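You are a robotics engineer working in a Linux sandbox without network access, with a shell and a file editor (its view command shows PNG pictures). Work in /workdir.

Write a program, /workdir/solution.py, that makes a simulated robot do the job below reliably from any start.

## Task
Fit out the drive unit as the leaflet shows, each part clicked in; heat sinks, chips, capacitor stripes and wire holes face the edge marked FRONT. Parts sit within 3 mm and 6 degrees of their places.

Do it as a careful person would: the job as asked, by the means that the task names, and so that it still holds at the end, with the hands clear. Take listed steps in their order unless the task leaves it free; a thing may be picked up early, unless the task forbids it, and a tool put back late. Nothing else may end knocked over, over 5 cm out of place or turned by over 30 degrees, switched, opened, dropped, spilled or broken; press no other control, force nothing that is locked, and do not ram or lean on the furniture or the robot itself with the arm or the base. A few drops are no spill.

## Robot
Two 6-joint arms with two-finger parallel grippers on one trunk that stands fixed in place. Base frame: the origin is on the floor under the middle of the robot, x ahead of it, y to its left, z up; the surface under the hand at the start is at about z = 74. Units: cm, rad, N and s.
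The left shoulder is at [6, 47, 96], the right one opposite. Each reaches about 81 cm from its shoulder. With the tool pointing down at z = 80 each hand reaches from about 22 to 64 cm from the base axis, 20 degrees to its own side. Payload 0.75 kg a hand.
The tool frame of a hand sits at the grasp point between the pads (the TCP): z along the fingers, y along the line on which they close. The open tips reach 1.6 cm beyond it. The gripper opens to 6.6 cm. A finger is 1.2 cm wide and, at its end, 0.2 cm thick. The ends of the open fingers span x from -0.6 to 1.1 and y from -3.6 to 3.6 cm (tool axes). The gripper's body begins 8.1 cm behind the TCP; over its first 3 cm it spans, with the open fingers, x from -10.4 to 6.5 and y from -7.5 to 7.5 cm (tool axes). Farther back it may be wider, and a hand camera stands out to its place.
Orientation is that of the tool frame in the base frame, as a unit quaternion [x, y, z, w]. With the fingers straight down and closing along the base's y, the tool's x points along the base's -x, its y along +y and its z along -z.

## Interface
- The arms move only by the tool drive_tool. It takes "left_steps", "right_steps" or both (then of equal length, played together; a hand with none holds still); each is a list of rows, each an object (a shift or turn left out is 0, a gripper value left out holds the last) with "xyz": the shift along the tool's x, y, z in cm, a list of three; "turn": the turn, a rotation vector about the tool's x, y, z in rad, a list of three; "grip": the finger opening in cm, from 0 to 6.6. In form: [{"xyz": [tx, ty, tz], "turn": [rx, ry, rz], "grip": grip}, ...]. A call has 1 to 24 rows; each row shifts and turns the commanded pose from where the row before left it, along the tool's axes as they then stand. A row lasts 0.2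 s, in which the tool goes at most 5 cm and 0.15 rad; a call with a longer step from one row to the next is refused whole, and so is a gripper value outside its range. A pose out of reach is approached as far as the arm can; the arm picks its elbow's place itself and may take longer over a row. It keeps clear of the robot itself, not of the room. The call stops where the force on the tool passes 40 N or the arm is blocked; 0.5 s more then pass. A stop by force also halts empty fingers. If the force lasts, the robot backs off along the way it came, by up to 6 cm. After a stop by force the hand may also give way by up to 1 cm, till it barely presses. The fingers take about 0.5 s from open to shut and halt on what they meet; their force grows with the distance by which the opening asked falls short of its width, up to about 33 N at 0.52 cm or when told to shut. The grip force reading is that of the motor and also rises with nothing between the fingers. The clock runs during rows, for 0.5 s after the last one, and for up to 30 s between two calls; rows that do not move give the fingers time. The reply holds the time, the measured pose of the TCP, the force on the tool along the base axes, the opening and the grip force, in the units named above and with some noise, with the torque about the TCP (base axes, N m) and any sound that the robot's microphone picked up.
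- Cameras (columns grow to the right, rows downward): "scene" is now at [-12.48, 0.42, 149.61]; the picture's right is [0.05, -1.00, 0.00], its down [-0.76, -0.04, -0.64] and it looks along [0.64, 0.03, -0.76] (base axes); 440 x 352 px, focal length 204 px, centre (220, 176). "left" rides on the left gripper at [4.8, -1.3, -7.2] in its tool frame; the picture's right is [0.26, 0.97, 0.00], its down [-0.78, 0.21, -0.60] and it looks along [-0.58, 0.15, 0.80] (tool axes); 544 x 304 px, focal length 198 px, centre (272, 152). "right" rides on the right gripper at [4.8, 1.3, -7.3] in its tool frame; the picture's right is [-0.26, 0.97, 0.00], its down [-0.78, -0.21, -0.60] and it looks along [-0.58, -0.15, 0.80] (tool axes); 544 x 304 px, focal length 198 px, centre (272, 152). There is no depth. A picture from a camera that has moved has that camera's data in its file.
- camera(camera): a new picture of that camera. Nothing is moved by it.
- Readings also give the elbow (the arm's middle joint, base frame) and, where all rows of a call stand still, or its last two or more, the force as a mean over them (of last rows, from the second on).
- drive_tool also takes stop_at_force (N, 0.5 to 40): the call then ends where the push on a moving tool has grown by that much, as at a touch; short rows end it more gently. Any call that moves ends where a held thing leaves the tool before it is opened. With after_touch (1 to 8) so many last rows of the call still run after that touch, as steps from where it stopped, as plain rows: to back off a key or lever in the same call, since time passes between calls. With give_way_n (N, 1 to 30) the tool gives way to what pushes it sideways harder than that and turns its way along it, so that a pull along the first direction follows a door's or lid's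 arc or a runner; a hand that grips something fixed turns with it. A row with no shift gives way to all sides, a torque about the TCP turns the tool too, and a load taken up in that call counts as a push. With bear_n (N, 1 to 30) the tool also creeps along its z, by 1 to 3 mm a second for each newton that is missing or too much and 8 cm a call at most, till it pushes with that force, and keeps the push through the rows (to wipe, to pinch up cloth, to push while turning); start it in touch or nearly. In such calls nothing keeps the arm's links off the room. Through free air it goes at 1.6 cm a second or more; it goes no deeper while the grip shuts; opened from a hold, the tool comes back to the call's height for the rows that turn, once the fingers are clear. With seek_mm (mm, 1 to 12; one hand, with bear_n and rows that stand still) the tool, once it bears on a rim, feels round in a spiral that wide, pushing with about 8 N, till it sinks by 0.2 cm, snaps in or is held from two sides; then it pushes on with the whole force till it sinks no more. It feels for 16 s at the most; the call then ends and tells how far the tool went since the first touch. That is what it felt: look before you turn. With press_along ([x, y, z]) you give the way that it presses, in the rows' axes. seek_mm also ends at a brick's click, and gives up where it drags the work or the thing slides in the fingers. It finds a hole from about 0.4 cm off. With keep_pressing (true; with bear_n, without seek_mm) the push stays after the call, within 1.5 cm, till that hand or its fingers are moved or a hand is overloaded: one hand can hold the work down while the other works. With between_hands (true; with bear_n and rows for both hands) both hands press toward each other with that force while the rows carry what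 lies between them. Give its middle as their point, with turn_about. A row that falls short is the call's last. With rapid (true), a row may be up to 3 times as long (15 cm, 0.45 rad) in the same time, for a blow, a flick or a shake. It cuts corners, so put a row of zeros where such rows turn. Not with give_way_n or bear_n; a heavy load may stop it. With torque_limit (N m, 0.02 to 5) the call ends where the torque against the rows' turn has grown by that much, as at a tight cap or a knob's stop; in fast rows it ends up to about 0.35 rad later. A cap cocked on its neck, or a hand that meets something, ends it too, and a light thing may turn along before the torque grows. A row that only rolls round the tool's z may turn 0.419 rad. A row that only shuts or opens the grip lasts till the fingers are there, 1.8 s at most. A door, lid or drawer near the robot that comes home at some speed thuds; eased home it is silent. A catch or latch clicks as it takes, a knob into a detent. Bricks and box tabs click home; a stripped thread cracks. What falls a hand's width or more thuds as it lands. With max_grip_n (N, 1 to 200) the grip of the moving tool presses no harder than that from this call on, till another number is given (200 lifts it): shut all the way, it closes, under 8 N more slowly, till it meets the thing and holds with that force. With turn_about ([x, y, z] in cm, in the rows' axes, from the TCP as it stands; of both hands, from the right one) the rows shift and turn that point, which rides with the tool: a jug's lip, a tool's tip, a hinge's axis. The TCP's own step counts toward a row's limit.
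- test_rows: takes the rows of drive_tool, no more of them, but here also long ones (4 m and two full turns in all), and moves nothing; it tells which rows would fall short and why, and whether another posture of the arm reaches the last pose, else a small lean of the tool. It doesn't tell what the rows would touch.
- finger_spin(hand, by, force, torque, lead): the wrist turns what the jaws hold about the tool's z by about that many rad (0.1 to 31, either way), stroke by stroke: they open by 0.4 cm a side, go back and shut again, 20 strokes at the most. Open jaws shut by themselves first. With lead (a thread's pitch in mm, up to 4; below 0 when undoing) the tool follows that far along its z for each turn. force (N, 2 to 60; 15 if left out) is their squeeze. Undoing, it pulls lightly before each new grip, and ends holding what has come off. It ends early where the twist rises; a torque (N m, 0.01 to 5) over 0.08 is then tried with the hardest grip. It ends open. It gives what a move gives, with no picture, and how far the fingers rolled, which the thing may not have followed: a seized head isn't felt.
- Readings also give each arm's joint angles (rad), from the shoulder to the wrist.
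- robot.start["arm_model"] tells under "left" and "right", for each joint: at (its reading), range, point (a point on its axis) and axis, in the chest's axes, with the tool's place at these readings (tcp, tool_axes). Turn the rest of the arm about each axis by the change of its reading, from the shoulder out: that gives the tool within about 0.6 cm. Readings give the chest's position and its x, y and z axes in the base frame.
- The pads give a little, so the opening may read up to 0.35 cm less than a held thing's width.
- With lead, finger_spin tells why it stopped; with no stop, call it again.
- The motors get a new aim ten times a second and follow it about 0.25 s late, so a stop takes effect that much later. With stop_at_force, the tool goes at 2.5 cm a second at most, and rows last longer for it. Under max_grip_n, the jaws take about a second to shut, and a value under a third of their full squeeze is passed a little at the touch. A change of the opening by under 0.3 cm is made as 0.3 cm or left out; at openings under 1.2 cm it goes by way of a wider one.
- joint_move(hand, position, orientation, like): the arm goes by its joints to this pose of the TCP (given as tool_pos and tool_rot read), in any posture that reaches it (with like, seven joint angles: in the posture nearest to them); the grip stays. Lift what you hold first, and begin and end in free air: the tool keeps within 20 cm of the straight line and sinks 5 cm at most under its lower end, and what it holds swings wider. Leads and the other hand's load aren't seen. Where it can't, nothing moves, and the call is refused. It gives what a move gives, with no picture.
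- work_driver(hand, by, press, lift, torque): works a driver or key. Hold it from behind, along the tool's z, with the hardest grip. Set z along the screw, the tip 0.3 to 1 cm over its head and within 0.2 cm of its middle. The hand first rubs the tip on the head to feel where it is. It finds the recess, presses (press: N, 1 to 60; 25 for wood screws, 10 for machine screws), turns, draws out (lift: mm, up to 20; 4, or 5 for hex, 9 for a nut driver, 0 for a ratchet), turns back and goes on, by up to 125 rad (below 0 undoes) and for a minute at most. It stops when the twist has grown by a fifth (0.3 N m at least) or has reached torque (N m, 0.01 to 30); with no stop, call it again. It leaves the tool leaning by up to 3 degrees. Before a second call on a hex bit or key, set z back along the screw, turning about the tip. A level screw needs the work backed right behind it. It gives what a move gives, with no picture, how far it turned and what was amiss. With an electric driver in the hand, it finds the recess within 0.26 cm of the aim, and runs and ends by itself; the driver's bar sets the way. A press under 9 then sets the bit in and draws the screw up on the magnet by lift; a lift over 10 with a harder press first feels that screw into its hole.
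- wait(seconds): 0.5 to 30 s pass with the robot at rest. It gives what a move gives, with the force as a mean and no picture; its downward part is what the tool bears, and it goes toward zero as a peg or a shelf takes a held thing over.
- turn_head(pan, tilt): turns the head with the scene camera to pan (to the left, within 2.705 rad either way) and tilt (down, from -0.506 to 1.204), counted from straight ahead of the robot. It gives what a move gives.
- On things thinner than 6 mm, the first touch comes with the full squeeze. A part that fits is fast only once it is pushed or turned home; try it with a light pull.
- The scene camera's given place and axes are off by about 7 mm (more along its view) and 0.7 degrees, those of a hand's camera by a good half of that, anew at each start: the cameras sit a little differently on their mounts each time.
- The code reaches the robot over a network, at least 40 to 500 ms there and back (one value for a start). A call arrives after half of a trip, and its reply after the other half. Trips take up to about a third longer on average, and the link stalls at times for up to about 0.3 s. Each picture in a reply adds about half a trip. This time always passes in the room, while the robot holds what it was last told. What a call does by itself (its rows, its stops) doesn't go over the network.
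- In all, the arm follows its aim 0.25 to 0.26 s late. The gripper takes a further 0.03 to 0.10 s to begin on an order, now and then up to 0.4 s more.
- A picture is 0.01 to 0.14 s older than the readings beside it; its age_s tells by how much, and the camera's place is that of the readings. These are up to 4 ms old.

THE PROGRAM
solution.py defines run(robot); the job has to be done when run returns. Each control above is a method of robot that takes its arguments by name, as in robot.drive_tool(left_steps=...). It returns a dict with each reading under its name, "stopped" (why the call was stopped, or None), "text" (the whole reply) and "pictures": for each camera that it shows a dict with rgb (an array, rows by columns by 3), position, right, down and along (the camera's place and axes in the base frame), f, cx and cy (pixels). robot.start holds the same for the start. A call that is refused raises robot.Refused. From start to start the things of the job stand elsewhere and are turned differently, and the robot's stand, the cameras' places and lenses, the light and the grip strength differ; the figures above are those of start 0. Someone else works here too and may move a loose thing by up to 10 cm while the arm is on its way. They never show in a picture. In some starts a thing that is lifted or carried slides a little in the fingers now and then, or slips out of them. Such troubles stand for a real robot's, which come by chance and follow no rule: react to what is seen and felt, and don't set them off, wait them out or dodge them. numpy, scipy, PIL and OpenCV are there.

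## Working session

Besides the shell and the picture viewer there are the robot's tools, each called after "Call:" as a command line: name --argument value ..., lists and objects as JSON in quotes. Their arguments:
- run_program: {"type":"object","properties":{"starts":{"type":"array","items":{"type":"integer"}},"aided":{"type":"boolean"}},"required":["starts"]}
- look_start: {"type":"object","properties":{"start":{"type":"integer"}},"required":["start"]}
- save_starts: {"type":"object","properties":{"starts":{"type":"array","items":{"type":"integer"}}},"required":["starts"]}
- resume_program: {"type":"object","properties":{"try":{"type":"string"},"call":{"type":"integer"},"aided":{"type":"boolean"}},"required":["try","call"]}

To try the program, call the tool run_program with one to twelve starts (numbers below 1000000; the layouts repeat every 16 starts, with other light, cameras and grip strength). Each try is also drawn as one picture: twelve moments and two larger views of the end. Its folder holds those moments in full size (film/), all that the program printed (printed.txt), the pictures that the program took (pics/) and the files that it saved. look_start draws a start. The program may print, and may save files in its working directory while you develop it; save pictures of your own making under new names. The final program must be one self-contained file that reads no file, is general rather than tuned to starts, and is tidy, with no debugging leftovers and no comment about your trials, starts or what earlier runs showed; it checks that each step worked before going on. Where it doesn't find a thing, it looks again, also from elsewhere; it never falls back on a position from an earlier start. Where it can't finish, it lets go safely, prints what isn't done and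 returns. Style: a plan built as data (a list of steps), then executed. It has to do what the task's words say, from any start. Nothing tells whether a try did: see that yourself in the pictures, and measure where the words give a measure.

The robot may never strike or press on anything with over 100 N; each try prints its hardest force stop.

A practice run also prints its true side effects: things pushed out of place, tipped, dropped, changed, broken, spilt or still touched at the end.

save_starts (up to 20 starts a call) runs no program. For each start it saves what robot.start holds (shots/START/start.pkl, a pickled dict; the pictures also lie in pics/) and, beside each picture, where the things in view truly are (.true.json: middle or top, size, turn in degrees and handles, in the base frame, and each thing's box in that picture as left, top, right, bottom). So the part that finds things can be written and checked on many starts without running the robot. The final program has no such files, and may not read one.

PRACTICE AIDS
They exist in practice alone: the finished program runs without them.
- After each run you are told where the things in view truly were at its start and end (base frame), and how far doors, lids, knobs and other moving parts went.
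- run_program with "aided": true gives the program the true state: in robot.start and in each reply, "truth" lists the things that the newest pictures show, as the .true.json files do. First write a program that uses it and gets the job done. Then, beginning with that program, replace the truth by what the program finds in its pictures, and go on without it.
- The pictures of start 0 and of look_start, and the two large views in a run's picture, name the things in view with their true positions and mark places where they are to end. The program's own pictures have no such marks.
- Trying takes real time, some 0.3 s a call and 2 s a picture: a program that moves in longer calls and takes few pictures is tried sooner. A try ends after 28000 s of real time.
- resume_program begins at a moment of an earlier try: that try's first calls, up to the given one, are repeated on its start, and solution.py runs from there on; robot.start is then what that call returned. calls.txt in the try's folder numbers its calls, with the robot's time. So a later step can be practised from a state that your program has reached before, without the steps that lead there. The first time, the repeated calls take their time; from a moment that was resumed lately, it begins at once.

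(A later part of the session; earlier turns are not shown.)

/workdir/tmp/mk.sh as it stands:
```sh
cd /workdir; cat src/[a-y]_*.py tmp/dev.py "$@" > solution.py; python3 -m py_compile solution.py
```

View /workdir/tmp/a.png

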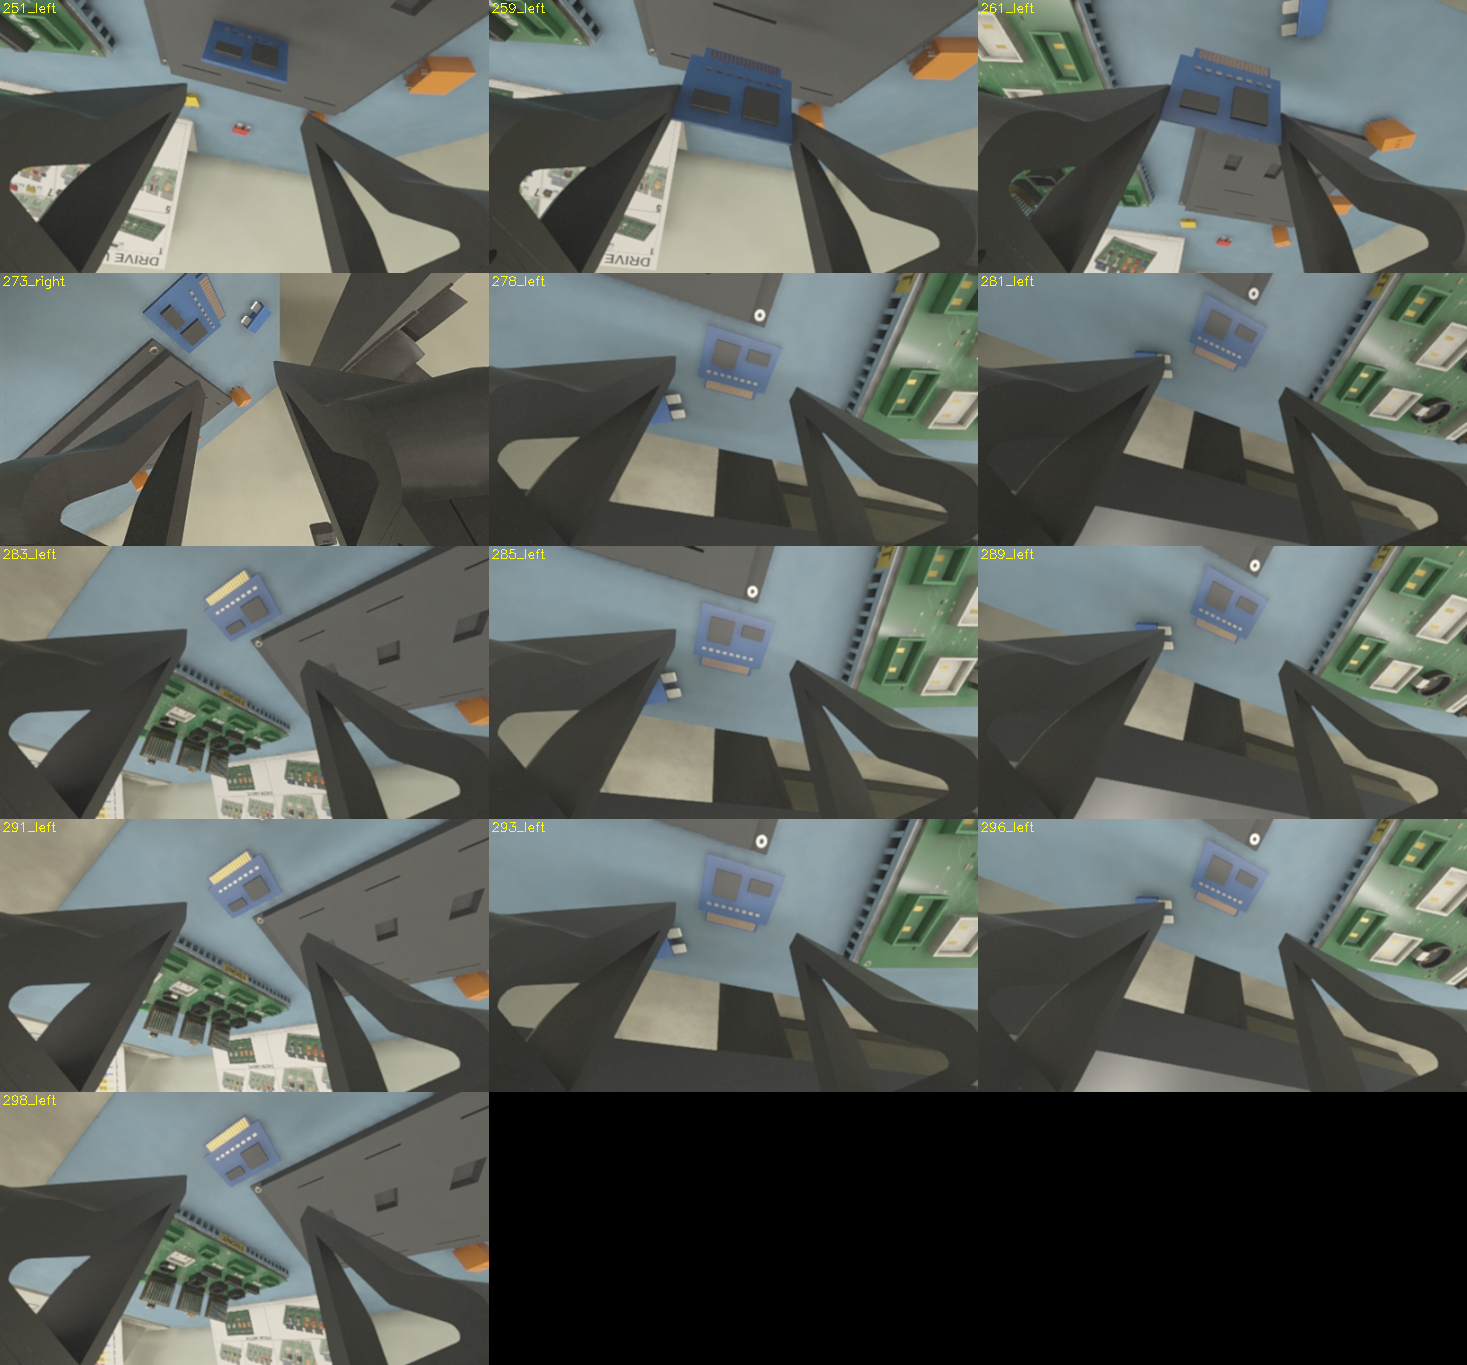

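```bash
cd /workdir && cat src/e_scan.py | sed -n 1,260p; sed -n 156,193p src/i_work.py
```

```text
# ---------------------------------------------------------------- telling things by their colours

# How much darker and brighter than its paint a surface may look, as logarithms.
SHADES = dict(mat=(-0.42, 0.3), steel=(-0.7, 0.3), white=(-0.55, 0.3), fin=(-1.2, 0.5), sleeve=(-0.6, 0.12),
              hole=(-1, 0.5), tan=(-1.0, 0.2), copper=(-0.9, 0.25), black=(-0.8, 0.25), navy=(-0.7, 0.35))
FACES = [np.eye(3), rot_x(np.pi), rot_x(np.pi / 2), rot_y(np.pi / 2), rot_x(-np.pi / 2), rot_y(-np.pi / 2)]
Blob = namedtuple('Blob', 'place pixel names whole')


def tones_of(rgb):
    return np.log(np.asarray(rgb, 'f') + 12) @ np.array([[1, -0.5, 1 / 3], [-1, -0.5, 1 / 3], [0, 1, 1 / 3]], 'f')


def misfit(tones, paint, glare=0):
    """How unlike a paint, with this much of a lamp mirrored in it, each pixel is, from 0 to 5."""
    u, v, light = tones_of(np.hypot(PAINT[paint], glare * np.array(PAINT['white'])))
    vivid, (darkest, brightest) = np.hypot(u, v), SHADES.get(paint, (-0.7, 0.2))
    spreads = [[0.05 + 0.2 * vivid], [0.035 + 0.07 * vivid], [0.1]]
    axes = np.array([[u, v, 0], [-v, u, 0], [0, 0, vivid]]) / vivid / spreads
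    off = np.abs(cv2.transform(tones, np.c_[axes, -axes @ (u, v, light + (darkest + brightest) / 2)]))
    off[..., 2] = (off[..., 2] - 5 * (brightest - darkest)).clip(0)
    return np.minimum(cv2.transform(off * off, np.full((1, 3), 0.5)), 5)


def opened(mask, size):
    return cv2.morphologyEx(mask.astype(np.uint8), cv2.MORPH_OPEN, np.ones((size, size), np.uint8))


def islands(mask, least=1):
    """The pixel places of each connected area, the largest first."""
    _, labels, stats, _ = cv2.connectedComponentsWithStats(mask.astype(np.uint8))
    order = 1 + np.argsort(-stats[1:, cv2.CC_STAT_AREA])
    return [np.argwhere(labels == i)[:, ::-1] + 0.5 for i in order if stats[i, cv2.CC_STAT_AREA] >= least]


def hull_of(pixels, like):
    return cv2.fillConvexPoly(np.zeros(like.shape, np.uint8), cv2.convexHull(pixels.astype(np.int32)), 1)


def rests_of(kind):
    """The ways a part can lie."""
    if kind.sort == 'capacitor':
        return FACES[:2] + [FACES[2] @ rot_z(roll) for roll in np.arange(6) * np.pi / 3]
    if kind.paint == 'navy':
        return FACES[::2]
    return FACES[:{1: 6, 2: 4, 4: 3}[kind.turns]]


class Scan:
    """A view read against what is known of the room."""

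    def __init__(self, view, room):
        self.view, self.room = view, room
        rgb = blur(view.rgb.astype('f'), 0.5)
        red, green, blue = (few := rgb[::3, ::3].reshape(-1, 3)).T
        bluish = few[(blue > 1.15 * red) & (blue < 2 * red) & (green > 1.08 * red) & (blue > green) & (blue > 70)]
        tones = tones_of(rgb * np.float32(PAINT['mat'] / np.median(np.vstack([bluish, [PAINT['mat']] * 300]), 0)))
        self.misfits = {paint: misfit(tones, paint) for paint in PAINT}
        for paint, glare in itertools.product(('blue', 'red', 'yellow', 'orange', 'green', 'steel'), (0.4, 0.62)):
            self.misfits[paint] = np.minimum(self.misfits[paint], misfit(tones, paint, glare) + 0.7)
        self.misfits['fin'] = np.min([self.misfits[mirrored] for mirrored in ('fin', 'steel', 'sleeve', 'mat')], 0)
        patches = islands(opened(self.misfits['mat'] < 1, 5), 300)
        self.mat = hull_of(np.vstack(patches + [np.zeros((0 if patches else 1, 2))]), view.free)
        self.known = self.near = self.ground = None

    def expect(self):
        """Works out how unlike the known things and the mat each pixel is."""
        view, shape = self.view, self.room.shape()
        faces, self.near = view.draw(carry(inverse(view.pose), shape.quads))
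        paints = np.r_[0, np.array([list(PAINT).index(p) for p in shape.paints])[shape.patch]][faces]
        self.ground = np.full(faces.shape, 5, 'f')
        for i in np.flatnonzero(np.bincount(paints.ravel())):
            np.minimum(self.ground, self.misfits[list(PAINT)[i]], self.ground, where=grow(np.uint8(paints == i), 2) > 0)
        self.known = self.mat | (paints > 0)
        for box in self.room.leaflet + [STAND]:
            self.known &= view.draw(carry(inverse(view.pose), quads_of(box)))[1] <= self.near
        self.ground[self.known == 0] = 1.5

    def blobs(self, afar=False):
        """The spots that nothing known accounts for."""
        view = self.view
        self.expect()
        usable = self.known * (view.free > 0)
        paints = {kind.paint for kind in KINDS.values()} | {'black', 'steel'}
        likest = np.min([self.misfits[paint] for paint in paints], 0)
        odd = (self.ground > (3.5 if afar else likest + 2)) * usable
        edge = grow(np.pad(np.uint8(view.free[1:-1, 1:-1] == 0), 1, constant_values=1), 3)
        unknown = grow(1 - self.known, 3)
        odd = opened(odd, 2) if afar else opened(cv2.morphologyEx(odd, cv2.MORPH_CLOSE, np.ones((3, 3))), 3)
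        blobs = []
        for pixels in islands(odd, 6):
            pixel = pixels.mean(0)
            place = view.places(pixel, TABLE + 1.5)
            place = view.places(pixel, self.room.heights(place[None])[0] + 1.5)
            u, v = pixels.T.astype(int)
            each = (carry(inverse(view.pose), place)[2] / view.f) ** 2
            areas = {name: (self.misfits[kind.paint][v, u] < 2).sum() * each for name, kind in KINDS.items()}
            names = [name for name in KINDS if areas[name] > max(0.25 * max(areas.values()), 0.2)]
            if len(u) * each > 1.2:
                whole = not edge[v, u].any() and unknown[v, u].mean() < 0.2
                blobs.append(Blob(place, pixel, names or ['capacitor'], whole))
        return blobs

    def hides(self, part, near):
        """Where a known thing is well in front of a part that has these inverse depths."""
        return self.near > near * (1 + self.near * (0.3 if part.kind.sort == 'card' and part.pose[2, 2] > 0.9 else 1.2))

    def shown(self, part):
        """Row, column and paint of the pixels at which a part is in sight."""
        view, shape, pose = self.view, part.shape, inverse(self.view.pose) @ part.pose
        faces, near = view.draw(carry(pose, shape.quads))
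        v, u = np.nonzero(faces * ~self.hides(part, near) * view.free)
        return v, u, np.array(shape.paints)[shape.patch[faces[v, u] - 1]]

    def lacks(self, part):
        """Whether a part ought to be in plain sight and is not."""
        v, u, paints = self.shown(part)
        there = grow(opened(self.misfits[part.kind.paint] < 3, 2), 2)[v, u][paints == part.kind.paint]
        whole = len(there) > 250 and min(u.min(), v.min(), self.view.width - u.max(), self.view.height - v.max()) > 5
        return whole and there.mean() < 0.2

    def guesses(self, name, pixel):
        """Rough poses of a part near a pixel, each after its score and the name."""
        view, kind = self.view, KINDS[name]
        shape, camera = kind.shape, inverse(view.pose)
        around = circle(0, 0, 1.2, 0, 6) + view.places(pixel, TABLE + 2)
        levels = set(self.room.heights(around).round(1))
        levels |= {TABLE + 0.4} if TABLE + 1.3 in levels else set()
        size = view.f * norm(shape.high - shape.low) / max(carry(camera, around[0])[2], 6)
        scale = max(1, round(size / 26))
        reach, half = 8, int(0.7 * size / scale) + 1
        paints = sorted(set(shape.paints))
        cut = partial(cv2.getRectSubPix, patchSize=(2 * scale * (half + reach),) * 2, center=tuple(pixel - 0.5))
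        maps = np.dstack([shrink(cut((self.ground - self.misfits[paint]) * view.free), scale) for paint in paints])
        windows = np.lib.stride_tricks.sliding_window_view(maps, (2 * half, 2 * half, len(paints)))
        inks = np.vstack([np.zeros(len(paints)), np.array(shape.paints)[shape.patch, None] == paints]).astype('f')
        centre = (np.array([view.cx, view.cy]) - pixel) / scale + half
        lies = [(rot_z(yaw * DEG) @ rest, floor - ((shape.quads - shape.middle) @ rest[2]).min())
                for floor in levels for rest in rests_of(kind)
                for yaw in range(0, 360 // kind.turns if abs(rest[2, 2]) > 0.5 else 360, 15)]
        stamps = []
        for rot, height in lies:
            quads = carry(camera @ pose_of(view.places(pixel, height), rot), shape.quads - shape.middle)
            stamps.append(inks[draw(quads, view.f / scale, *centre, 2 * half, 2 * half)[0]].ravel())
        found = []
        for (rot, height), scores in zip(lies, np.array(stamps) @ windows.reshape(-1, len(stamps[0])).T):
            offset = np.array(divmod(scores.argmax(), 2 * reach + 1))[::-1] - reach
            place = view.places(pixel + scale * offset, height)
            score = scores.max() * scale ** 2 * (1.1 if rot[2, 2] > 0.9 else 1)
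            found.append((score, name, pose_of(place - rot @ shape.middle, rot)))
        return found

    def refine(self, part, odds=1.0, reach=0):
        """A part fitted to this view and scored."""
        view, pose = self.view, inverse(self.view.pose) @ part.pose
        near = grow(view.draw(carry(pose, part.shape.quads))[1], 3)
        clear = view.without((near > 0) & self.hides(part, near))
        start = slide(clear, part.shape, pose, 2, reach)[1] if reach else pose
        fit = Fit(clear, part.shape, start, (2, 2, 1, 1, 1), part.info, pose)
        part = Part(part.name, view.pose @ fit.pose, part.info + fit.info)
        v, u, paints = self.shown(part)
        gain = self.ground[v, u].sum() - sum(self.misfits[paint][v, u] @ (paints == paint) for paint in set(paints))
        part.match, part.gain = fit.match, gain / (len(u) + 30)
        if fit.match > 0.55 and gain > 0.9 * (len(u) + 30):
            part.score = odds * (gain + 4 * fit.evidence()) * (1.04 if part.pose[2, 2] > 0.9 else 1)
        return part

    def follow(self, part, odds=1.0):
        """A part that is known from another view, fitted to this one."""
        info = np.linalg.inv(np.linalg.inv(part.info) + np.diag(np.repeat((0.35, 0.8 * DEG), 3) ** 2))
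        return self.refine(Part(part.name, part.pose, info), odds, 14)

    def recognise(self, names, pixel, earlier=None):
        """The part that lies at a pixel, with the rivals that are nearly as likely; or None."""
        rough = sorted((guess for name in names for guess in self.guesses(name, pixel)), key=lambda guess: -guess[0])
        chosen = []
        for score, name, pose in rough:
            if len(chosen) == 10 or score <= 0.75 * rough[0][0]:
                break
            part = self.room.lying(name, pose)
            if not any(part.like(other, 0.4) for other in chosen):
                chosen.append(part)
        found = [self.refine(part, 0.9) for part in chosen]
        found += [self.follow(rival, rival.score / earlier.score) for rival in earlier.rivals] if earlier else []
        found.sort(key=lambda part: -part.score)
        if not found or found[0].score <= 0:
            return None
        for part in found:
            if part.score > 0.82 * found[0].score and not any(part.like(other, 0.15) for other in found[0].rivals):
                found[0].rivals.append(part)
        found[0].looks = earlier.looks + 1 if earlier else 1
        return found[0]

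    def slab(self, shape, paints, height, turns, last=None):
        """The pose of a large, flat thing, sought by its paints and round where it was last seen; or None."""
        view = self.view
        mask = np.uint8(np.min([self.misfits[paint] for paint in paints], 0) < 2.5) * self.mat * (view.free > 0)
        rough = [] if last is None else [(last @ pose_of(rot=rot_z(0.24 * i)), 30) for i in range(-2, 3)]
        for pixels in islands(opened(cv2.morphologyEx(mask, cv2.MORPH_CLOSE, np.ones((7, 7))), 11), 400)[:2]:
            middle, _, angle = cv2.minAreaRect(view.places(pixels, TABLE + height)[:, :2].astype('f'))
            rough += [(pose_of((*middle, TABLE), rot_z((angle + 90 * i) * DEG)), 6) for i in range(4 // turns)]
        fits, prior = [], belief(np.eye(3), (3, 3, 0.1), (0.005, 0.005, 0.2))
        for pose, reach in rough:
            pose = inverse(view.pose) @ pose
            start = slide(view, shape, pose, 1, reach, (-0.08, 0, 0.08))[1]
            fits.append(Fit(view, shape, start, (1,) * 4, prior, pose))
        fit = max(fits, key=Fit.evidence, default=None)
        return level(view.pose @ fit.pose) if fit and fit.match > 0.5 else None

    def leaflet(self):
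        """A box round the leaflet, which leans back from the mat, in a list that may be empty."""
        view = self.view
        for pixels in islands(opened(self.misfits['white'] < 1.5, 2) > grow(1 - self.mat, 4), 200)[:1]:
            lowest = [(u, pixels[pixels[:, 0] == u, 1].max() + 0.5) for u in np.unique(pixels[:, 0])]
            places = view.places(lowest, TABLE)[:, :2]
            along, through = cv2.fitLine(places.astype('f'), cv2.DIST_L1, 0, 0.01, 0.01).reshape(2, 2)
            edge = places[np.abs((places - through) @ (along[1], -along[0])) < 2]
            foot = pose_of((*(edge[0] + edge[-1]) / 2, TABLE), rot_z(-np.arctan(along[0] / along[1])))
            start = slide(view, LEAFLET, inverse(view.pose) @ foot, 1, 4)[1]
            prior = belief(np.eye(3), (2, 2, 0.05), (0.01, 0.02, 0.1))
            fit = Fit(view, LEAFLET, start, (1,) * 4, prior, inverse(view.pose) @ foot)
            foot = level(view.pose @ fit.pose) if fit.match > 0.3 else foot
            return [box_of(foot @ pose_of(rot=rot_y(0.46)), (-0.3, -21.5, 0), (20, 21.5, 30))]
        return []


    def pick(self, planner, planned, arm, skew, grip):
        body, cost = self.body, planner.pick_cost(planned, arm, planned.turned(skew), grip)
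        before = backed_off(planned.turned(skew) @ grip.poses)
        self.go(arm, before, self.roomy_gap(arm, planned, before, opening(grip.widths, np.array([3.5, 2.5, 1.6]))))
        part = self.eyes.read(self.eyes.view(arm), planned)
        if not part:
            self.eyes.lost.append(planned.middle)
            raise Setback(f'the {planned.name} is not where it was')
        if len(part.rivals) > 1 and part.looks < 4:
            return self.eyes.make_sure(part)
        pose = min(part.turned(skew) @ twins_of(part.kind), key=lambda twin: apart(twin, planned.turned(skew))[1])
        LOG('  cost', cost, planner.pick_cost(part, arm, pose, grip), 'sunk', part.sunk)  #D
        if not part.like(planned, 0.15, 1) or norm(part.middle - planned.middle) > 1.5:
            return None
        if planner.pick_cost(part, arm, pose, grip) > cost + 0.3 * part.looks:
            return None
        spares = np.array([1.6, 1.3, 1.0, 0.7]) + 3 * abs(skew)
        gap = self.roomy_gap(arm, part, backed_off(pose @ grip.poses, 0.3), opening(grip.widths, spares))
        pose = shifted(pose, -0.8 * part.sunk * Z)
        goal, heights = pose @ grip.poses, carry(pose, part.shape.corners)[:, 2]
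        self.approach(arm, goal, gap)
        if np.ptp(heights) > 1.4:
            body.settle(arm, goal)
        else:
            # Beside a flat part the fingertips feel for the ground.
            spare = lowest_tip(arm, goal) - heights.min()
            body.settle(arm, shifted(goal, 0.4 * Z), within=(0.12, 0.12, 0.3))
            body.press(arm, TIP, carry(goal, TIP) - spare * Z, 3)
            pose = shifted(pose, np.clip((arm.pose - goal)[2, 3] + spare, -0.8, 0.4) * Z)
        if not self.take(arm, part, pose, grip, 0.5):
            self.room.snags.append(goal)
            self.let_go(arm, backed_off(goal), 0.5)
            raise Setback(f'the fingers missed the {part.name}')
        self.room.parts.remove(part)
        if not body.lift(arm):
            self.let_go(arm, backed_off(goal))
            raise Setback(f'the {part.name} does not come up')
        return self.check_hold(arm, 1 + 20 * abs(skew))
```

```bash
cd /workdir && sh tmp/mk.sh && grep -c LOG solution.py
```

```text
36
```

Call:
run_program --starts '[182,174]' --aided true

```text
start 182: the program ran to its end; ended at 698 s after 404 calls; force stops 0; side effects: none; picture: runs/037_start182/film.png
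truly, at the start (base frame, cm): drive unit middle [50.8, -2.8, 76.0], turned -165.0 degrees; power card middle [57.5, 32.0, 77.0], turned -90.0 degrees; power card middle [57.5, 25.0, 77.0], turned -90.0 degrees; power card middle [57.5, 18.0, 77.0], turned -90.0 degrees; control card middle [52.0, 22.0, 77.0], turned -90.0 degrees; relay middle [36.3, 33.9, 75.8], turned -149.0 degrees; relay middle [62.0, 33.9, 75.8], turned -131.0 degrees; relay middle [51.3, 38.9, 74.9], turned -107.0 degrees; capacitor middle [56.2, -30.4, 76.0], turned -76.0 degrees; capacitor middle [48.0, -38.3, 76.0], turned -96.0 degrees; choke middle [38.1, -21.2, 75.2], turned 52.0 degrees; choke middle [71.7, -31.2, 75.2], turned -82.0 degrees; blue fuse middle [29.0, 19.6, 74.4], turned -156.0 degrees; red fuse middle [71.4, 25.2, 74.4], turned 84.0 degrees; yellow fuse middle [66.3, 16.1, 74.4], turned -75.0 degrees; three-way terminal block middle [40.0, -27.6, 75.3], turned -131.0 degrees
truly, at the end (base frame, cm): drive unit middle [47.7, -3.8, 76.0], turned -167.0 degrees; power card middle [58.9, -7.8, 79.3], turned -166.0 degrees; power card middle [52.5, -9.3, 79.2], turned -166.0 degrees; power card middle [46.1, -10.8, 79.2], turned -166.0 degrees; control card middle [28.1, 12.1, 74.3], turned -90.0 degrees; relay middle [36.3, 33.9, 75.8], turned -149.0 degrees; relay middle [62.0, 33.9, 75.8], turned -131.0 degrees; relay middle [51.3, 38.9, 74.9], turned -107.0 degrees; capacitor middle [56.2, -30.4, 76.0], turned -76.0 degrees; capacitor middle [48.0, -38.3, 76.0], turned -96.0 degrees; choke middle [38.1, -21.2, 75.2], turned 52.0 degrees; choke middle [71.7, -31.2, 75.2], turned -82.0 degrees; blue fuse middle [29.1, 19.6, 74.4], turned -156.0 degrees; red fuse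 middle [71.4, 25.2, 74.4], turned 84.0 degrees; yellow fuse middle [66.3, 16.1, 74.4], turned -75.0 degrees; three-way terminal block middle [40.0, -27.6, 75.3], turned -131.0 degrees
Not clicked in: control card, relay, relay, relay, capacitor, capacitor, choke, choke, blue fuse, red fuse, yellow fuse, 3-way terminal block, 5-way terminal block, 2-way terminal block, 4-way terminal block

start 174: the program ran to its end; ended at 2385 s after 1329 calls; force stops 0; side effects: none; picture: runs/037_start174/film.png
truly, at the start (base frame, cm): drive unit middle [49.7, -3.5, 76.0], turned -85.0 degrees; power card middle [57.5, 32.0, 77.0], turned -90.0 degrees; power card middle [57.5, 25.0, 77.0], turned -90.0 degrees; power card middle [57.5, 18.0, 77.0], turned -90.0 degrees; control card middle [52.0, 22.0, 77.0], turned -90.0 degrees; relay middle [34.2, 40.0, 75.8], turned 95.0 degrees; relay middle [68.1, 25.2, 75.8], turned -105.0 degrees; relay middle [36.3, 21.6, 75.8], turned -141.0 degrees; capacitor middle [46.0, -23.9, 76.0], turned 159.0 degrees; capacitor middle [58.8, -28.9, 76.0], turned -45.0 degrees; choke middle [65.3, -16.0, 75.2], turned 138.0 degrees; choke middle [42.0, -36.3, 75.2], turned -21.0 degrees; blue fuse middle [42.9, 42.6, 74.4], turned -117.0 degrees; red fuse middle [66.0, 31.8, 74.4], turned -6.0 degrees; yellow fuse middle [49.1, 34.7, 75.7], turned 4.0 degrees; three-way terminal block middle [53.9, -39.2, 75.3], turned 24.0 degrees
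truly, at the end (base frame, cm): drive unit middle [49.7, -3.5, 76.0], turned -85.0 degrees; power card middle [55.9, 0.5, 79.2], turned -84.0 degrees; power card middle [55.2, 7.1, 79.2], turned -84.0 degrees; power card middle [56.5, -6.2, 79.3], turned -85.0 degrees; control card middle [57.4, -12.9, 79.2], turned -85.0 degrees; relay middle [51.1, 2.8, 78.4], turned -85.0 degrees; relay middle [50.7, 7.6, 78.4], turned -85.0 degrees; relay middle [51.6, -1.9, 78.4], turned -83.0 degrees; capacitor middle [52.8, -13.6, 78.7], turned -84.0 degrees; capacitor middle [52.3, -7.8, 78.7], turned -84.0 degrees; choke middle [48.1, -14.0, 77.9], turned 96.0 degrees; choke middle [47.5, -8.2, 77.9], turned -175.0 degrees; blue fuse middle [46.0, 7.2, 78.3], turned 94.0 degrees; red fuse middle [46.4, 2.4, 78.3], turned 94.0 degrees; yellow fuse middle [46.9, -2.4, 78.3], turned 95.0 degrees; three-way terminal block middle [41.3, 6.5, 78.0], turned -85.0 degrees
All parts are clicked in.
```

```bash
cd /workdir && cp /tmp/final_036.py solution.py; n=$(grep -n "STEP.*control" runs/037_start182/log.txt | head -1 | cut -d: -f1); tail -n +$n runs/037_start182/log.txt | grep -v " press " | sed 's/array//g;s/  */ /g' | cut -c1-190 | head -70; grep -E "SETBACK|STEP" runs/037_start174/log.txt | cut -c1-100
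```

```text
207 330 STEP Step(part='control card', x=10.1, y=7.2) cpu 30.3
207 330 plan 1 5.41 pick 0.52 skew 0.0 left close[-1. 0. 0.] along[ 0. 0.5 -0.87] tip[0. 0.2 3.6]
211 342 tray 0.91 [-0. 0.05 -0.06 -0.02 0.03 0.7 ]
211 342 wanted ('control card', 0.86, 3.0, ([-0.01, -0.07, 0.07, 0.61, 0.07, -0.15]), 1)
211 342 gone []
211 342 cost 0.52 0.54 sunk -0.07
212 344 settle [ 0.05 0.25 -0.44] [-0.19 0.1 -0.37]
213 345 settle [-0.1 0.04 -0.34] [ 0.07 -0.01 0.15]
213 345 settle [ 0.51 0.04 -2.55] [ 0.07 -0.01 0.15]
214 347 settle [-0.03 0.16 -0.17] [-0.42 0.42 -0.02]
215 348 settle [ 0.13 -0.03 0.2 ] [-0.03 -0.27 0.11]
216 349 settle [ 0.08 -0.01 0.19] [ 0.05 -0.16 -0.03]
217 349 settle [ 0.01 -0.08 0.16] [ 0.05 -0.05 -0.03]
218 351 shut 6.09 6.13 [ 0.06 0.01 0.12 0.05 -0.03 -0.11]
221 354 hold firm 0.78 2228 loose 0.78 2228 [-0. -0.01 0.01 -0.08 -0.02 -0.08]
223 362 hold firm 0.69 2205 loose 0.69 2199 [-0. -0. 0. 0.02 0.03 0.03]
223 362 settle [ 0.01 -0.06 -6.06] [-0.45 -0.09 -0.24]
224 366 settle [ 0.02 -0.04 0.27] [-0.01 -0.11 0.2 ]
230 373 plan 1 4.32 pick 1.64 skew 0.0 right close[ 0. -1. 0.] along[-0.71 0. -0.71] tip[ 1.2 -0.2 3.5]
233 382 wanted None
233 382 gone []
233 382 SETBACK the control card is not where it was
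233 382 look at [33.49 14.24 76.4 ] 0
236 390 tray 0.83 [-0.12 -0.41 0.12 0.39 0.06 0.1 ]
236 390 gone []
236 390 blob [33.34 14.88 75.5 ] None
236 390 blob [42.94 6.89 77.9 ] None
236 390 look at [34.16 12.14 75.5 ] 1
238 394 gone []
238 394 blob [34.29 12.96 75.5 ] ('control card', ([33.95, 14.05, 74.48]), 'up', ([-0.01, -1. , -0.04]), 0.68, 3.2, 1)
238 394 plan 1 7.4 pick 0.11 skew 0.0 left close[1. 0. 0.] along[0. 1. 0.] tip[ 0. -0.1 2.8]
241 404 board 0.48 5.05 [-0.27 -0.22 0.24 0.57 -0.34 0.65]
241 404 wanted None
241 404 gone []
241 404 blob [34.84 14.34 75.5 ] None
241 404 SETBACK the control card is not where it was
242 407 look at [33.95 14.05 74.41] 0
244 408 board 0.65 0.34 [ 0.03 0.31 0.06 0.18 0.05 -0.23]
244 408 gone []
244 408 blob [34.69 14.31 75.5 ] None
244 408 look at [34.84 14.34 75.5 ] 1
246 413 tray 0.95 [-0.18 -0.11 0.06 0.6 0.29 0.57]
246 413 gone []
246 413 slot control card 3 [47.14 21.4 77.15] 0.3 -3.15
246 413 blob [31.65 15.13 75.5 ] ('yellow fuse', ([31.77, 14.81, 75.11]), 'up', ([-0., 0., -1.]), 0.69, 1.3, 2)
246 413 blob [34.35 15.95 75.5 ] None
246 413 look at [29.8 20.4 75.5] 0
248 415 tray 0.94 [ 0.92 0.21 0.02 1.02 0.35 -0.22]
248 415 gone []
248 415 slot control card 2 [46.12 26.24 76.99] 0.35 -4.89
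248 415 slot control card 3 [46.41 20.05 76.87] 0.28 -2.98
248 415 blob [33.71 14.86 75.5 ] None
248 415 blob [34.34 16.05 75.5 ] None
250 419 look at [32.67 11.93 75.5 ] 1
252 422 tray 0.94 [-0.9 0.01 -0.03 0.64 0.19 -0.2 ]
252 422 gone []
252 422 blob [33.15 14.73 75.5 ] ('control card', ([33.87, 14.34, 74.44]), 'up', ([-0.01, -1. , -0.03]), 0.57, 2.4, 1)
252 422 plan 1 7.55 pick 0.32 skew 0.0 left close[1. 0. 0.] along[0. 0.97 0.26] tip[0. 0. 2.8]
254 428 board 0.58 1.58 [ 0.01 0.03 0. 0.17 -0.26 -0.12]
254 428 wanted None
254 428 gone []
254 428 blob [33.66 14.63 75.5 ] None
254 428 SETBACK the control card is not where it was
255 430 look at [33.87 14.34 74.36] 0
257 432 board 0.73 0.63 [-0.03 -0.05 -0. -0.09 0.17 0.07]
257 432 gone []
257 432 blob [34.56 14.63 75.5 ] None
257 432 look at [33.66 14.63 75.5 ] 1
259 436 tray 0.96 [ 0.05 -0.01 -0. 0.6 0.13 -0.01]
259 436 gone []
67 121 STEP Step(part='power card', x=-10.0, y=7.2) cpu 16.21
103 174 STEP Step(part='power card', x=-3.4, y=7.2) cpu 20.05
137 226 STEP Step(part='power card', x=3.2, y=7.2) cpu 23.05
196 345 STEP Step(part='control card', x=10.1, y=7.2) cpu 39.81
199 354 SETBACK the control card is not where it was
224 404 SETBACK the control card may have slid
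261 458 STEP Step(part='relay', x=-11.0, y=2.2) cpu 52.05
302 518 STEP Step(part='relay', x=-6.2, y=2.2) cpu 54.09
336 581 SETBACK the relay may have slid
365 628 STEP Step(part='relay', x=-1.4, y=2.2) cpu 60.37
371 643 SETBACK the relay is not where it was
463 813 SETBACK no relay is in sight
574 1018 SETBACK no relay is in sight
684 1225 SETBACK no relay is in sight
797 1417 STEP Step(part='capacitor', x=4.5, y=2.4) cpu 145.82
833 1470 STEP Step(part='capacitor', x=10.3, y=2.4) cpu 147.38
864 1521 STEP Step(part='choke', x=4.5, y=-2.4) cpu 149.1
901 1577 STEP Step(part='choke', x=10.3, y=-2.4) cpu 150.64
930 1623 STEP Step(part='blue fuse', x=-11.0, y=-2.5) cpu 152.31
933 1639 SETBACK the blue fuse is not where it was
941 1663 SETBACK the blue fuse is not where it was
971 1738 SETBACK the blue fuse is not where it was
1018 1841 SETBACK the blue fuse is not where it was
1024 1863 SETBACK the blue fuse is not where it was
1068 1942 STEP Step(part='red fuse', x=-6.2, y=-2.5) cpu 212.47
1140 2069 STEP Step(part='yellow fuse', x=-1.4, y=-2.5) cpu 229.52
1199 2183 STEP Step(part='3-way terminal block', x=-10.8, y=-7.2) cpu 253.63
1232 2236 STEP Step(part='5-way terminal block', x=-4.0, y=-7.2) cpu 255.4
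1262 2278 STEP Step(part='2-way terminal block', x=2.5, y=-7.2) cpu 257.37
1291 2322 STEP Step(part='4-way terminal block', x=9.0, y=-7.2) cpu 258.97
1328 2381 STEP None cpu 260.7
```

```bash
cd /workdir && sed -n 1,216p src/c_vision.py; grep -n "control" -B1 -A14 src/b_things.py | sed -n 1,70p; grep -n "^PAINT" -A6 src/*.py
```

```text
# ---------------------------------------------------------------- drawing shapes and fitting them to pictures


def runs_of(counts):
    """For runs of these lengths: the run of each element and its place in that run."""
    run = np.repeat(np.arange(len(counts), dtype=np.int32), counts)
    return run, np.arange(len(run), dtype=np.int32) - np.repeat((np.cumsum(counts) - counts).astype(np.int32), counts)


def draw(quads, f, cx, cy, width, height):
    """Per pixel the nearest quadrilateral (counted from 1, 0 for none) and its inverse depth."""
    normals = np.cross(quads[:, 2] - quads[:, 0], quads[:, 3] - quads[:, 1])
    offsets = (normals * quads.mean(1)).sum(1)
    shown = np.flatnonzero((offsets < -1e-6) & (quads[..., 2].max(1) > 0.3))
    quads, planes = quads[shown], normals[shown] / offsets[shown, None]
    edges = np.cross(quads, np.roll(quads, -1, 1)) + (1e-18, 0, -1e-12)
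    ahead = quads[..., 2].min(1) > 0.05
    v = f * quads[..., 1] / np.maximum(quads[..., 2], 0.05) + cy - 0.5
    first = np.where(ahead, np.ceil(v.min(1)), 0).clip(0, height).astype(int)
    last = np.where(ahead, np.ceil(v.max(1)), height).clip(0, height).astype(int)
    face, row = runs_of(last - first)
    row = row + first[face]
    y = (row + 0.5 - cy) / f
    a, b, c = edges.T[:, :, face]
    cut = -(b * y + c) / a * f + cx - 0.5
    left = np.ceil(np.where(a < 0, cut, 0).max(0, initial=0).clip(0, width)).astype(int)
    right = np.ceil(np.where(a > 0, cut, width).min(0, initial=width).clip(0, width)).astype(int)
    counts = np.maximum(right - left, 0)
    along = runs_of(counts)[1]
    plane = planes[face] * 2.0 ** 19
    start = plane[:, 0] * (left + 0.5 - cx) / f + plane[:, 1] * y + plane[:, 2]
    near = np.repeat(start.astype('f'), counts) + np.repeat((plane[:, 0] / f).astype('f'), counts) * along.astype('f')
    packed = (near.clip(0, 2 ** 20 - 1).astype(np.int32) << 11) + np.repeat((shown[face] + 1).astype(np.int32), counts)
    canvas = np.zeros(height * width, np.int32)
    np.maximum.at(canvas, np.repeat(row * width + left, counts) + along, packed)
    canvas = canvas.reshape(height, width)
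    return canvas & 2047, (canvas >> 11).astype('f') / 2 ** 19


def blur(image, sigma):
    size = 2 * int(2.5 * sigma + 0.5) + 1
    return cv2.GaussianBlur(image, (size, size), sigma)


def grow(image, by):
    return cv2.dilate(image, np.ones((2 * by + 1, 2 * by + 1), np.uint8))


def shrink(image, by):
    height, width = image.shape[0] // by, image.shape[1] // by
    return cv2.resize(image[:height * by, :width * by], (width, height), interpolation=cv2.INTER_AREA)


def spread(image, weight):
    """Carries the colours of the weighted pixels smoothly over the whole image."""
    small = shrink(np.dstack([image * weight[..., None], weight]), 2)
    field = blur(small, 1.0) + 0.02 * blur(small, 4.0) + 1e-4 * (small.mean((0, 1)) + 1e-6)
    return cv2.resize(field[..., :3] / field[..., 3:], image.shape[1::-1])


def detail(image):
    return blur(image, 0.7) - blur(image, 2.5)


class View:
    """A picture with its camera; free is 1 where the camera's own fingers are not in the way."""

    def __init__(self, picture):
        self.rgb = np.ascontiguousarray(picture['rgb'], np.uint8)
        self.f, self.cx, self.cy = picture['f'], picture['cx'], picture['cy']
        axes = np.array([picture['right'], picture['down'], picture['along']]).T
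        self.pose = pose_of(picture['position'], rot_of(vector_of(axes)))
        self.height, self.width = self.rgb.shape[:2]
        self.free = np.ones((self.height, self.width), 'f')

    def pixels(self, points):
        """Picture places of points in the camera's frame."""
        return points[..., :2] / np.maximum(points[..., 2:], 0.3) * self.f + (self.cx, self.cy)

    def places(self, pixels, height):
        """Where the rays through picture places meet a level plane."""
        flat = (np.asarray(pixels) - (self.cx, self.cy)) / self.f
        rays = flat @ self.pose[:3, :2].T + self.pose[:3, 2]
        return self.pose[:3, 3] + rays * (height - self.pose[2, 3]) / np.minimum(rays[..., 2:], -1e-3)

    def window(self, points, scale, margin=7):
        """Left, top, right and bottom round points, in pixels that are scale times as wide."""
        uv = self.pixels(points) / scale
        size = (self.width // scale, self.height // scale)
        return np.r_[np.clip(uv.min(0) - margin, 0, size), np.clip(uv.max(0) + margin + 1, 0, size)].astype(int)

    def draw(self, quads):
        return draw(quads, self.f, self.cx, self.cy, self.width, self.height)

    def share_of(self, shape, pose):
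        """How much of the picture shows a shape that stands at a pose."""
        return ((self.draw(carry(inverse(self.pose) @ pose, shape.quads))[0] > 0) * self.free).mean()

    def without(self, hidden):
        """This view with more of it hidden."""
        view = copy(self)
        view.free = self.free * (1 - grow(hidden.astype('f'), 1))
        return view


class Sketch:
    """A shape drawn into a window of a view, with its shades matched to what the view shows."""

    def __init__(self, view, shape, pose, scale, window, trust=6.0):
        left, top, right, bottom = window
        width, height = right - left, bottom - top
        self.f, self.cx, self.cy = view.f / scale, view.cx / scale - left, view.cy / scale - top
        self.size = width, height
        self.fine = 3 if width * height < 16000 else 2
        part = np.s_[top * scale:bottom * scale, left * scale:right * scale]
        self.seen = shrink(view.rgb[part].astype('f'), scale)
        shares, self.near = self.shares(shape, pose)
        glossy = np.array([0] + [p == 'pcb' for p in shape.paints], 'f')
        outside, gloss = (shares @ np.c_[np.eye(len(glossy), 1, dtype='f'), glossy]).T.reshape(2, height, width)
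        self.inside = 1 - outside
        self.free = 1 - grow((shrink(view.free[part], scale) < 0.99).astype('f'), 1)
        self.ground = np.zeros_like(self.seen)
        for area in (outside, gloss):
            if area.any():
                self.ground += area[..., None] * spread(self.seen, (grow(1 - area, 1) < 0.01) * self.free)
        up = shape.normals @ (view.pose[2, :3] @ pose[:3, :3])
        guess = np.vstack([np.zeros(3), shape.colours * (0.58 + 0.42 * up.clip(-0.3, 1))[:, None]]).astype('f')
        solid = ((self.inside - gloss > 0.9) * self.free).ravel()
        gain = (solid @ self.seen.reshape(-1, 3).sum(1) + 3e3) / (solid @ (shares @ guess.sum(1)) + 3e3)
        painted = (1 - glossy)[:, None] * (np.arange(len(glossy)) > 0)[:, None]
        self.guess = guess * np.float32(np.clip(gain, 0.6, 1.5)) * painted
        self.colours = self.guess.copy()
        self.counts = (shares.T @ self.free.ravel())[:, None]
        for _ in range(3 if trust < np.inf else 0):
            miss = (self.seen - self.paint(shares)) * self.free[..., None]
            pull = shares.T @ miss.reshape(-1, 3) + trust * (self.guess - self.colours)
            self.colours += painted * pull / (self.counts + trust)
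        self.drawn = self.paint(shares)
        self.drawn += (self.seen - self.drawn) * (1 - self.free[..., None])

    def shares(self, shape, pose):
        """How much of each pixel is ground and each patch; and each pixel's inverse depth."""
        (width, height), n = self.size, self.fine
        quads, patch = carry(pose, shape.quads), np.r_[0, shape.patch + 1]
        faces, near = draw(quads, self.f * n, self.cx * n, self.cy * n, width * n, height * n)
        labels = patch.astype(np.int32)[faces.reshape(height, n, width, n).transpose(0, 2, 1, 3).ravel()]
        parts = (np.full(len(labels), 1 / n ** 2, 'f'), labels, np.arange(0, len(labels) + 1, n * n, dtype=np.int32))
        return sparse.csr_matrix(parts, shape=(width * height, len(shape.paints) + 1)), grow(near, 1)[1::n, 1::n]

    def paint(self, shares):
        return blur((shares @ self.colours).reshape(self.seen.shape) + self.ground, 0.55)

    def slopes(self, pose):
        """The telling pixels, their points on the shape and how their colours change with the pose."""
        self.model = detail(self.drawn)
        du, dv = (cv2.Sobel(self.model, -1, *d, ksize=1, scale=0.5) for d in ((1, 0), (0, 1)))
        near = grow(self.near, 1)
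        near = np.where(near > 0, near, grow(near, 2))
        usable = (near > 0) & (grow(1 - self.free, 1) == 0) & (cv2.transform(du * du + dv * dv, np.ones((1, 3))) > 1.0)
        usable[:2] = usable[-2:] = usable[:, :2] = usable[:, -2:] = False
        v, u = np.nonzero(usable)
        thin = len(u) // 6000 + 1
        v, u = v[::thin], u[::thin]
        rays = np.c_[(u + 0.5 - self.cx) / self.f, (v + 0.5 - self.cy) / self.f, np.ones(len(u))]
        points = carry(inverse(pose), rays / near[v, u, None])
        flows = [(pose[i, :3] - rays[:, i, None] * pose[2, :3]) * (self.f * near[v, u, None]) for i in (0, 1)]
        flow_u, flow_v = (np.hstack([flow, np.cross(points, flow)]).astype('f')[:, None] for flow in flows)
        return v, u, points, du[v, u, :, None] * flow_u + dv[v, u, :, None] * flow_v


class Fit:
    """The pose of a shape in a camera's frame, the information on it and how well the picture agrees (0 to 1)."""

    def __init__(self, view, shape, pose, scales, prior, expected=None):
        self.pose, self.info, self.match, self.sketch = pose, np.zeros((6, 6)), 0.0, None
        expected = pose if expected is None else expected
        for scale in scales:
            window = view.window(carry(self.pose, shape.corners), scale)
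            if min(window[2:] - window[:2]) < 8:
                return
            self.sketch = Sketch(view, shape, self.pose, scale, window, 6.0 if scale == 1 else 20.0)
            self.improve(self.sketch, prior, expected)

    def improve(self, sketch, prior, expected):
        v, u, points, slopes = sketch.slopes(self.pose)
        if len(u) < 12:
            self.match = 0.0
            return
        seen, wanted, flat = detail(sketch.seen), sketch.model[v, u], slopes.reshape(-1, 6)
        plot = np.zeros(sketch.free.shape, 'f')
        plot[v, u] = 1
        density = cv2.blur(plot, (5, 5))[v, u]
        for _ in range(5):
            p = carry(self.pose, points)
            places = p[:, :2] / p[:, 2:] * sketch.f + (sketch.cx - 0.5, sketch.cy - 0.5)
            found = cv2.remap(seen, places.astype('f')[None], None, cv2.INTER_LINEAR)[0]
            miss = found - wanted
            plot[v, u] = np.einsum('ij,ij->i', miss, miss)
            weight = 0.15 / (12 + cv2.blur(plot, (5, 5))[v, u] / density)
            weighted = flat * np.repeat(weight, 3)[:, None]
            self.info = (weighted.T @ flat).astype(float)
            pull = prior @ step_between(self.pose, expected) - weighted.T @ miss.ravel()
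            self.pose = stepped(self.pose, np.linalg.solve(self.info + prior, pull))
        even = 1 / (150 + blur(cv2.transform(sketch.model ** 2, np.ones((1, 3))), 2.0)[v, u, None])
        strength = np.sqrt((even * found ** 2).sum() * (even * wanted ** 2).sum() + 1e-9)
        self.match = float((even * found * wanted).sum() / strength)

    def evidence(self):
        """How much of the picture's fine detail the shape accounts for."""
        if self.sketch is None:
            return 0.0
        seen = detail(self.sketch.seen)
        plain, rest = (np.log(40 + (d * d).sum(2)) for d in (seen, seen - self.sketch.model))
        return float(((plain - rest) * (grow(self.sketch.inside, 3) > 0) * (1 - grow(1 - self.sketch.free, 2))).sum())


133-TRAY, LEAFLET = tray_shape(), leaflet_shape()
134:SLOTS = [('power card', -7, 8.6), ('power card', 0, 8.6), ('power card', 7, 8.6), ('control card', 3, 3.1)]
135-Socket = namedtuple('Socket', 'outer inner top paint contacts')
136-Kind = namedtuple('Kind', 'sort shape paint turns socket')
137-Step = namedtuple('Step', 'part x y')
138-
139-KINDS = {
140-    'power card': Kind('card', card_shape(5.4, 'tan'), 'tan', 1, Socket((4.95, 1.2), (4.32, 0.54), 3.5, 'black', 0)),
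141:    'control card': Kind('card', card_shape(6.2, 'navy'), 'navy', 1, Socket((5.78, 1.2), (5.1, 0.54), 3.5, 'white', 0)),
142-    'relay': Kind('relay', relay_shape(), 'orange', 2, Socket((2.33, 3.32), (2.0, 3.0), 3.9, 'black', 0.45)),
143-    'capacitor': Kind(
144-        'capacitor', capacitor_shape(), 'sleeve', 1, Socket((3.04, 3.04), (2.62, 2.62), 3.35, 'black', 0.62)),
145-    'choke': Kind('choke', choke_shape(), 'copper', 4, Socket((3.4, 3.4), (2.94, 2.94), 3.2, 'white', 0.7))}
146-for colour in ('blue', 'red', 'yellow'):
147-    KINDS[f'{colour} fuse'] = Kind('fuse', fuse_shape(colour), colour, 2, Socket(
148-        (3.34, 1.14), (2.74, 0.52), 3.8, 'black', 0))
149-for count in (2, 3, 4, 5):
150-    KINDS[f'{count}-way terminal block'] = Kind('block', block_shape(count), 'green', 1, Socket(
151-        (0.76 * count + 0.74, 2.34), (0.76 * count + 0.4, 2.0), 3.4, 'leaf', 0.19 * count + 0.05))
152-
153-# The leaflet's steps. Places are in the board's frame: x to the right seen from FRONT, y to the back.
154-PLAN = [
155-    Step('power card', -10.0, 7.2), Step('power card', -3.4, 7.2), Step('power card', 3.2, 7.2),
156:    Step('control card', 10.1, 7.2),
157-    Step('relay', -11.0, 2.2), Step('relay', -6.2, 2.2), Step('relay', -1.4, 2.2),
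158-    Step('capacitor', 4.5, 2.4), Step('capacitor', 10.3, 2.4),
159-    Step('choke', 4.5, -2.4), Step('choke', 10.3, -2.4),
160-    Step('blue fuse', -11.0, -2.5), Step('red fuse', -6.2, -2.5), Step('yellow fuse', -1.4, -2.5),
161-    Step('3-way terminal block', -10.8, -7.2), Step('5-way terminal block', -4.0, -7.2),
162-    Step('2-way terminal block', 2.5, -7.2), Step('4-way terminal block', 9.0, -7.2)]
163-
164-
165-def twins_of(kind):
166-    """The turns after which a part is the same as before."""
167-    return np.array([pose_of(rot=rot_z(2 * np.pi * i / kind.turns)) for i in range(kind.turns)])
168-
169-
170-def seat_of(step):
src/b_shapes.py:3:PAINT = dict(
src/b_shapes.py-4-    mat=(94, 118, 127), pcb=(60, 104, 62), black=(58, 59, 56), white=(200, 198, 182), gold=(190, 160, 75),
src/b_shapes.py-5-    steel=(170, 172, 153), leaf=(58, 112, 62), green=(78, 140, 80), orange=(200, 116, 52), red=(162, 51, 42),
src/b_shapes.py-6-    yellow=(192, 165, 42), blue=(48, 82, 138), navy=(56, 78, 116), tan=(132, 120, 82), copper=(150, 115, 48),
src/b_shapes.py-7-    hole=(20, 19, 16), sleeve=(54, 70, 76), fin=(80, 81, 76))
src/b_shapes.py-8-
src/b_shapes.py-9-
```

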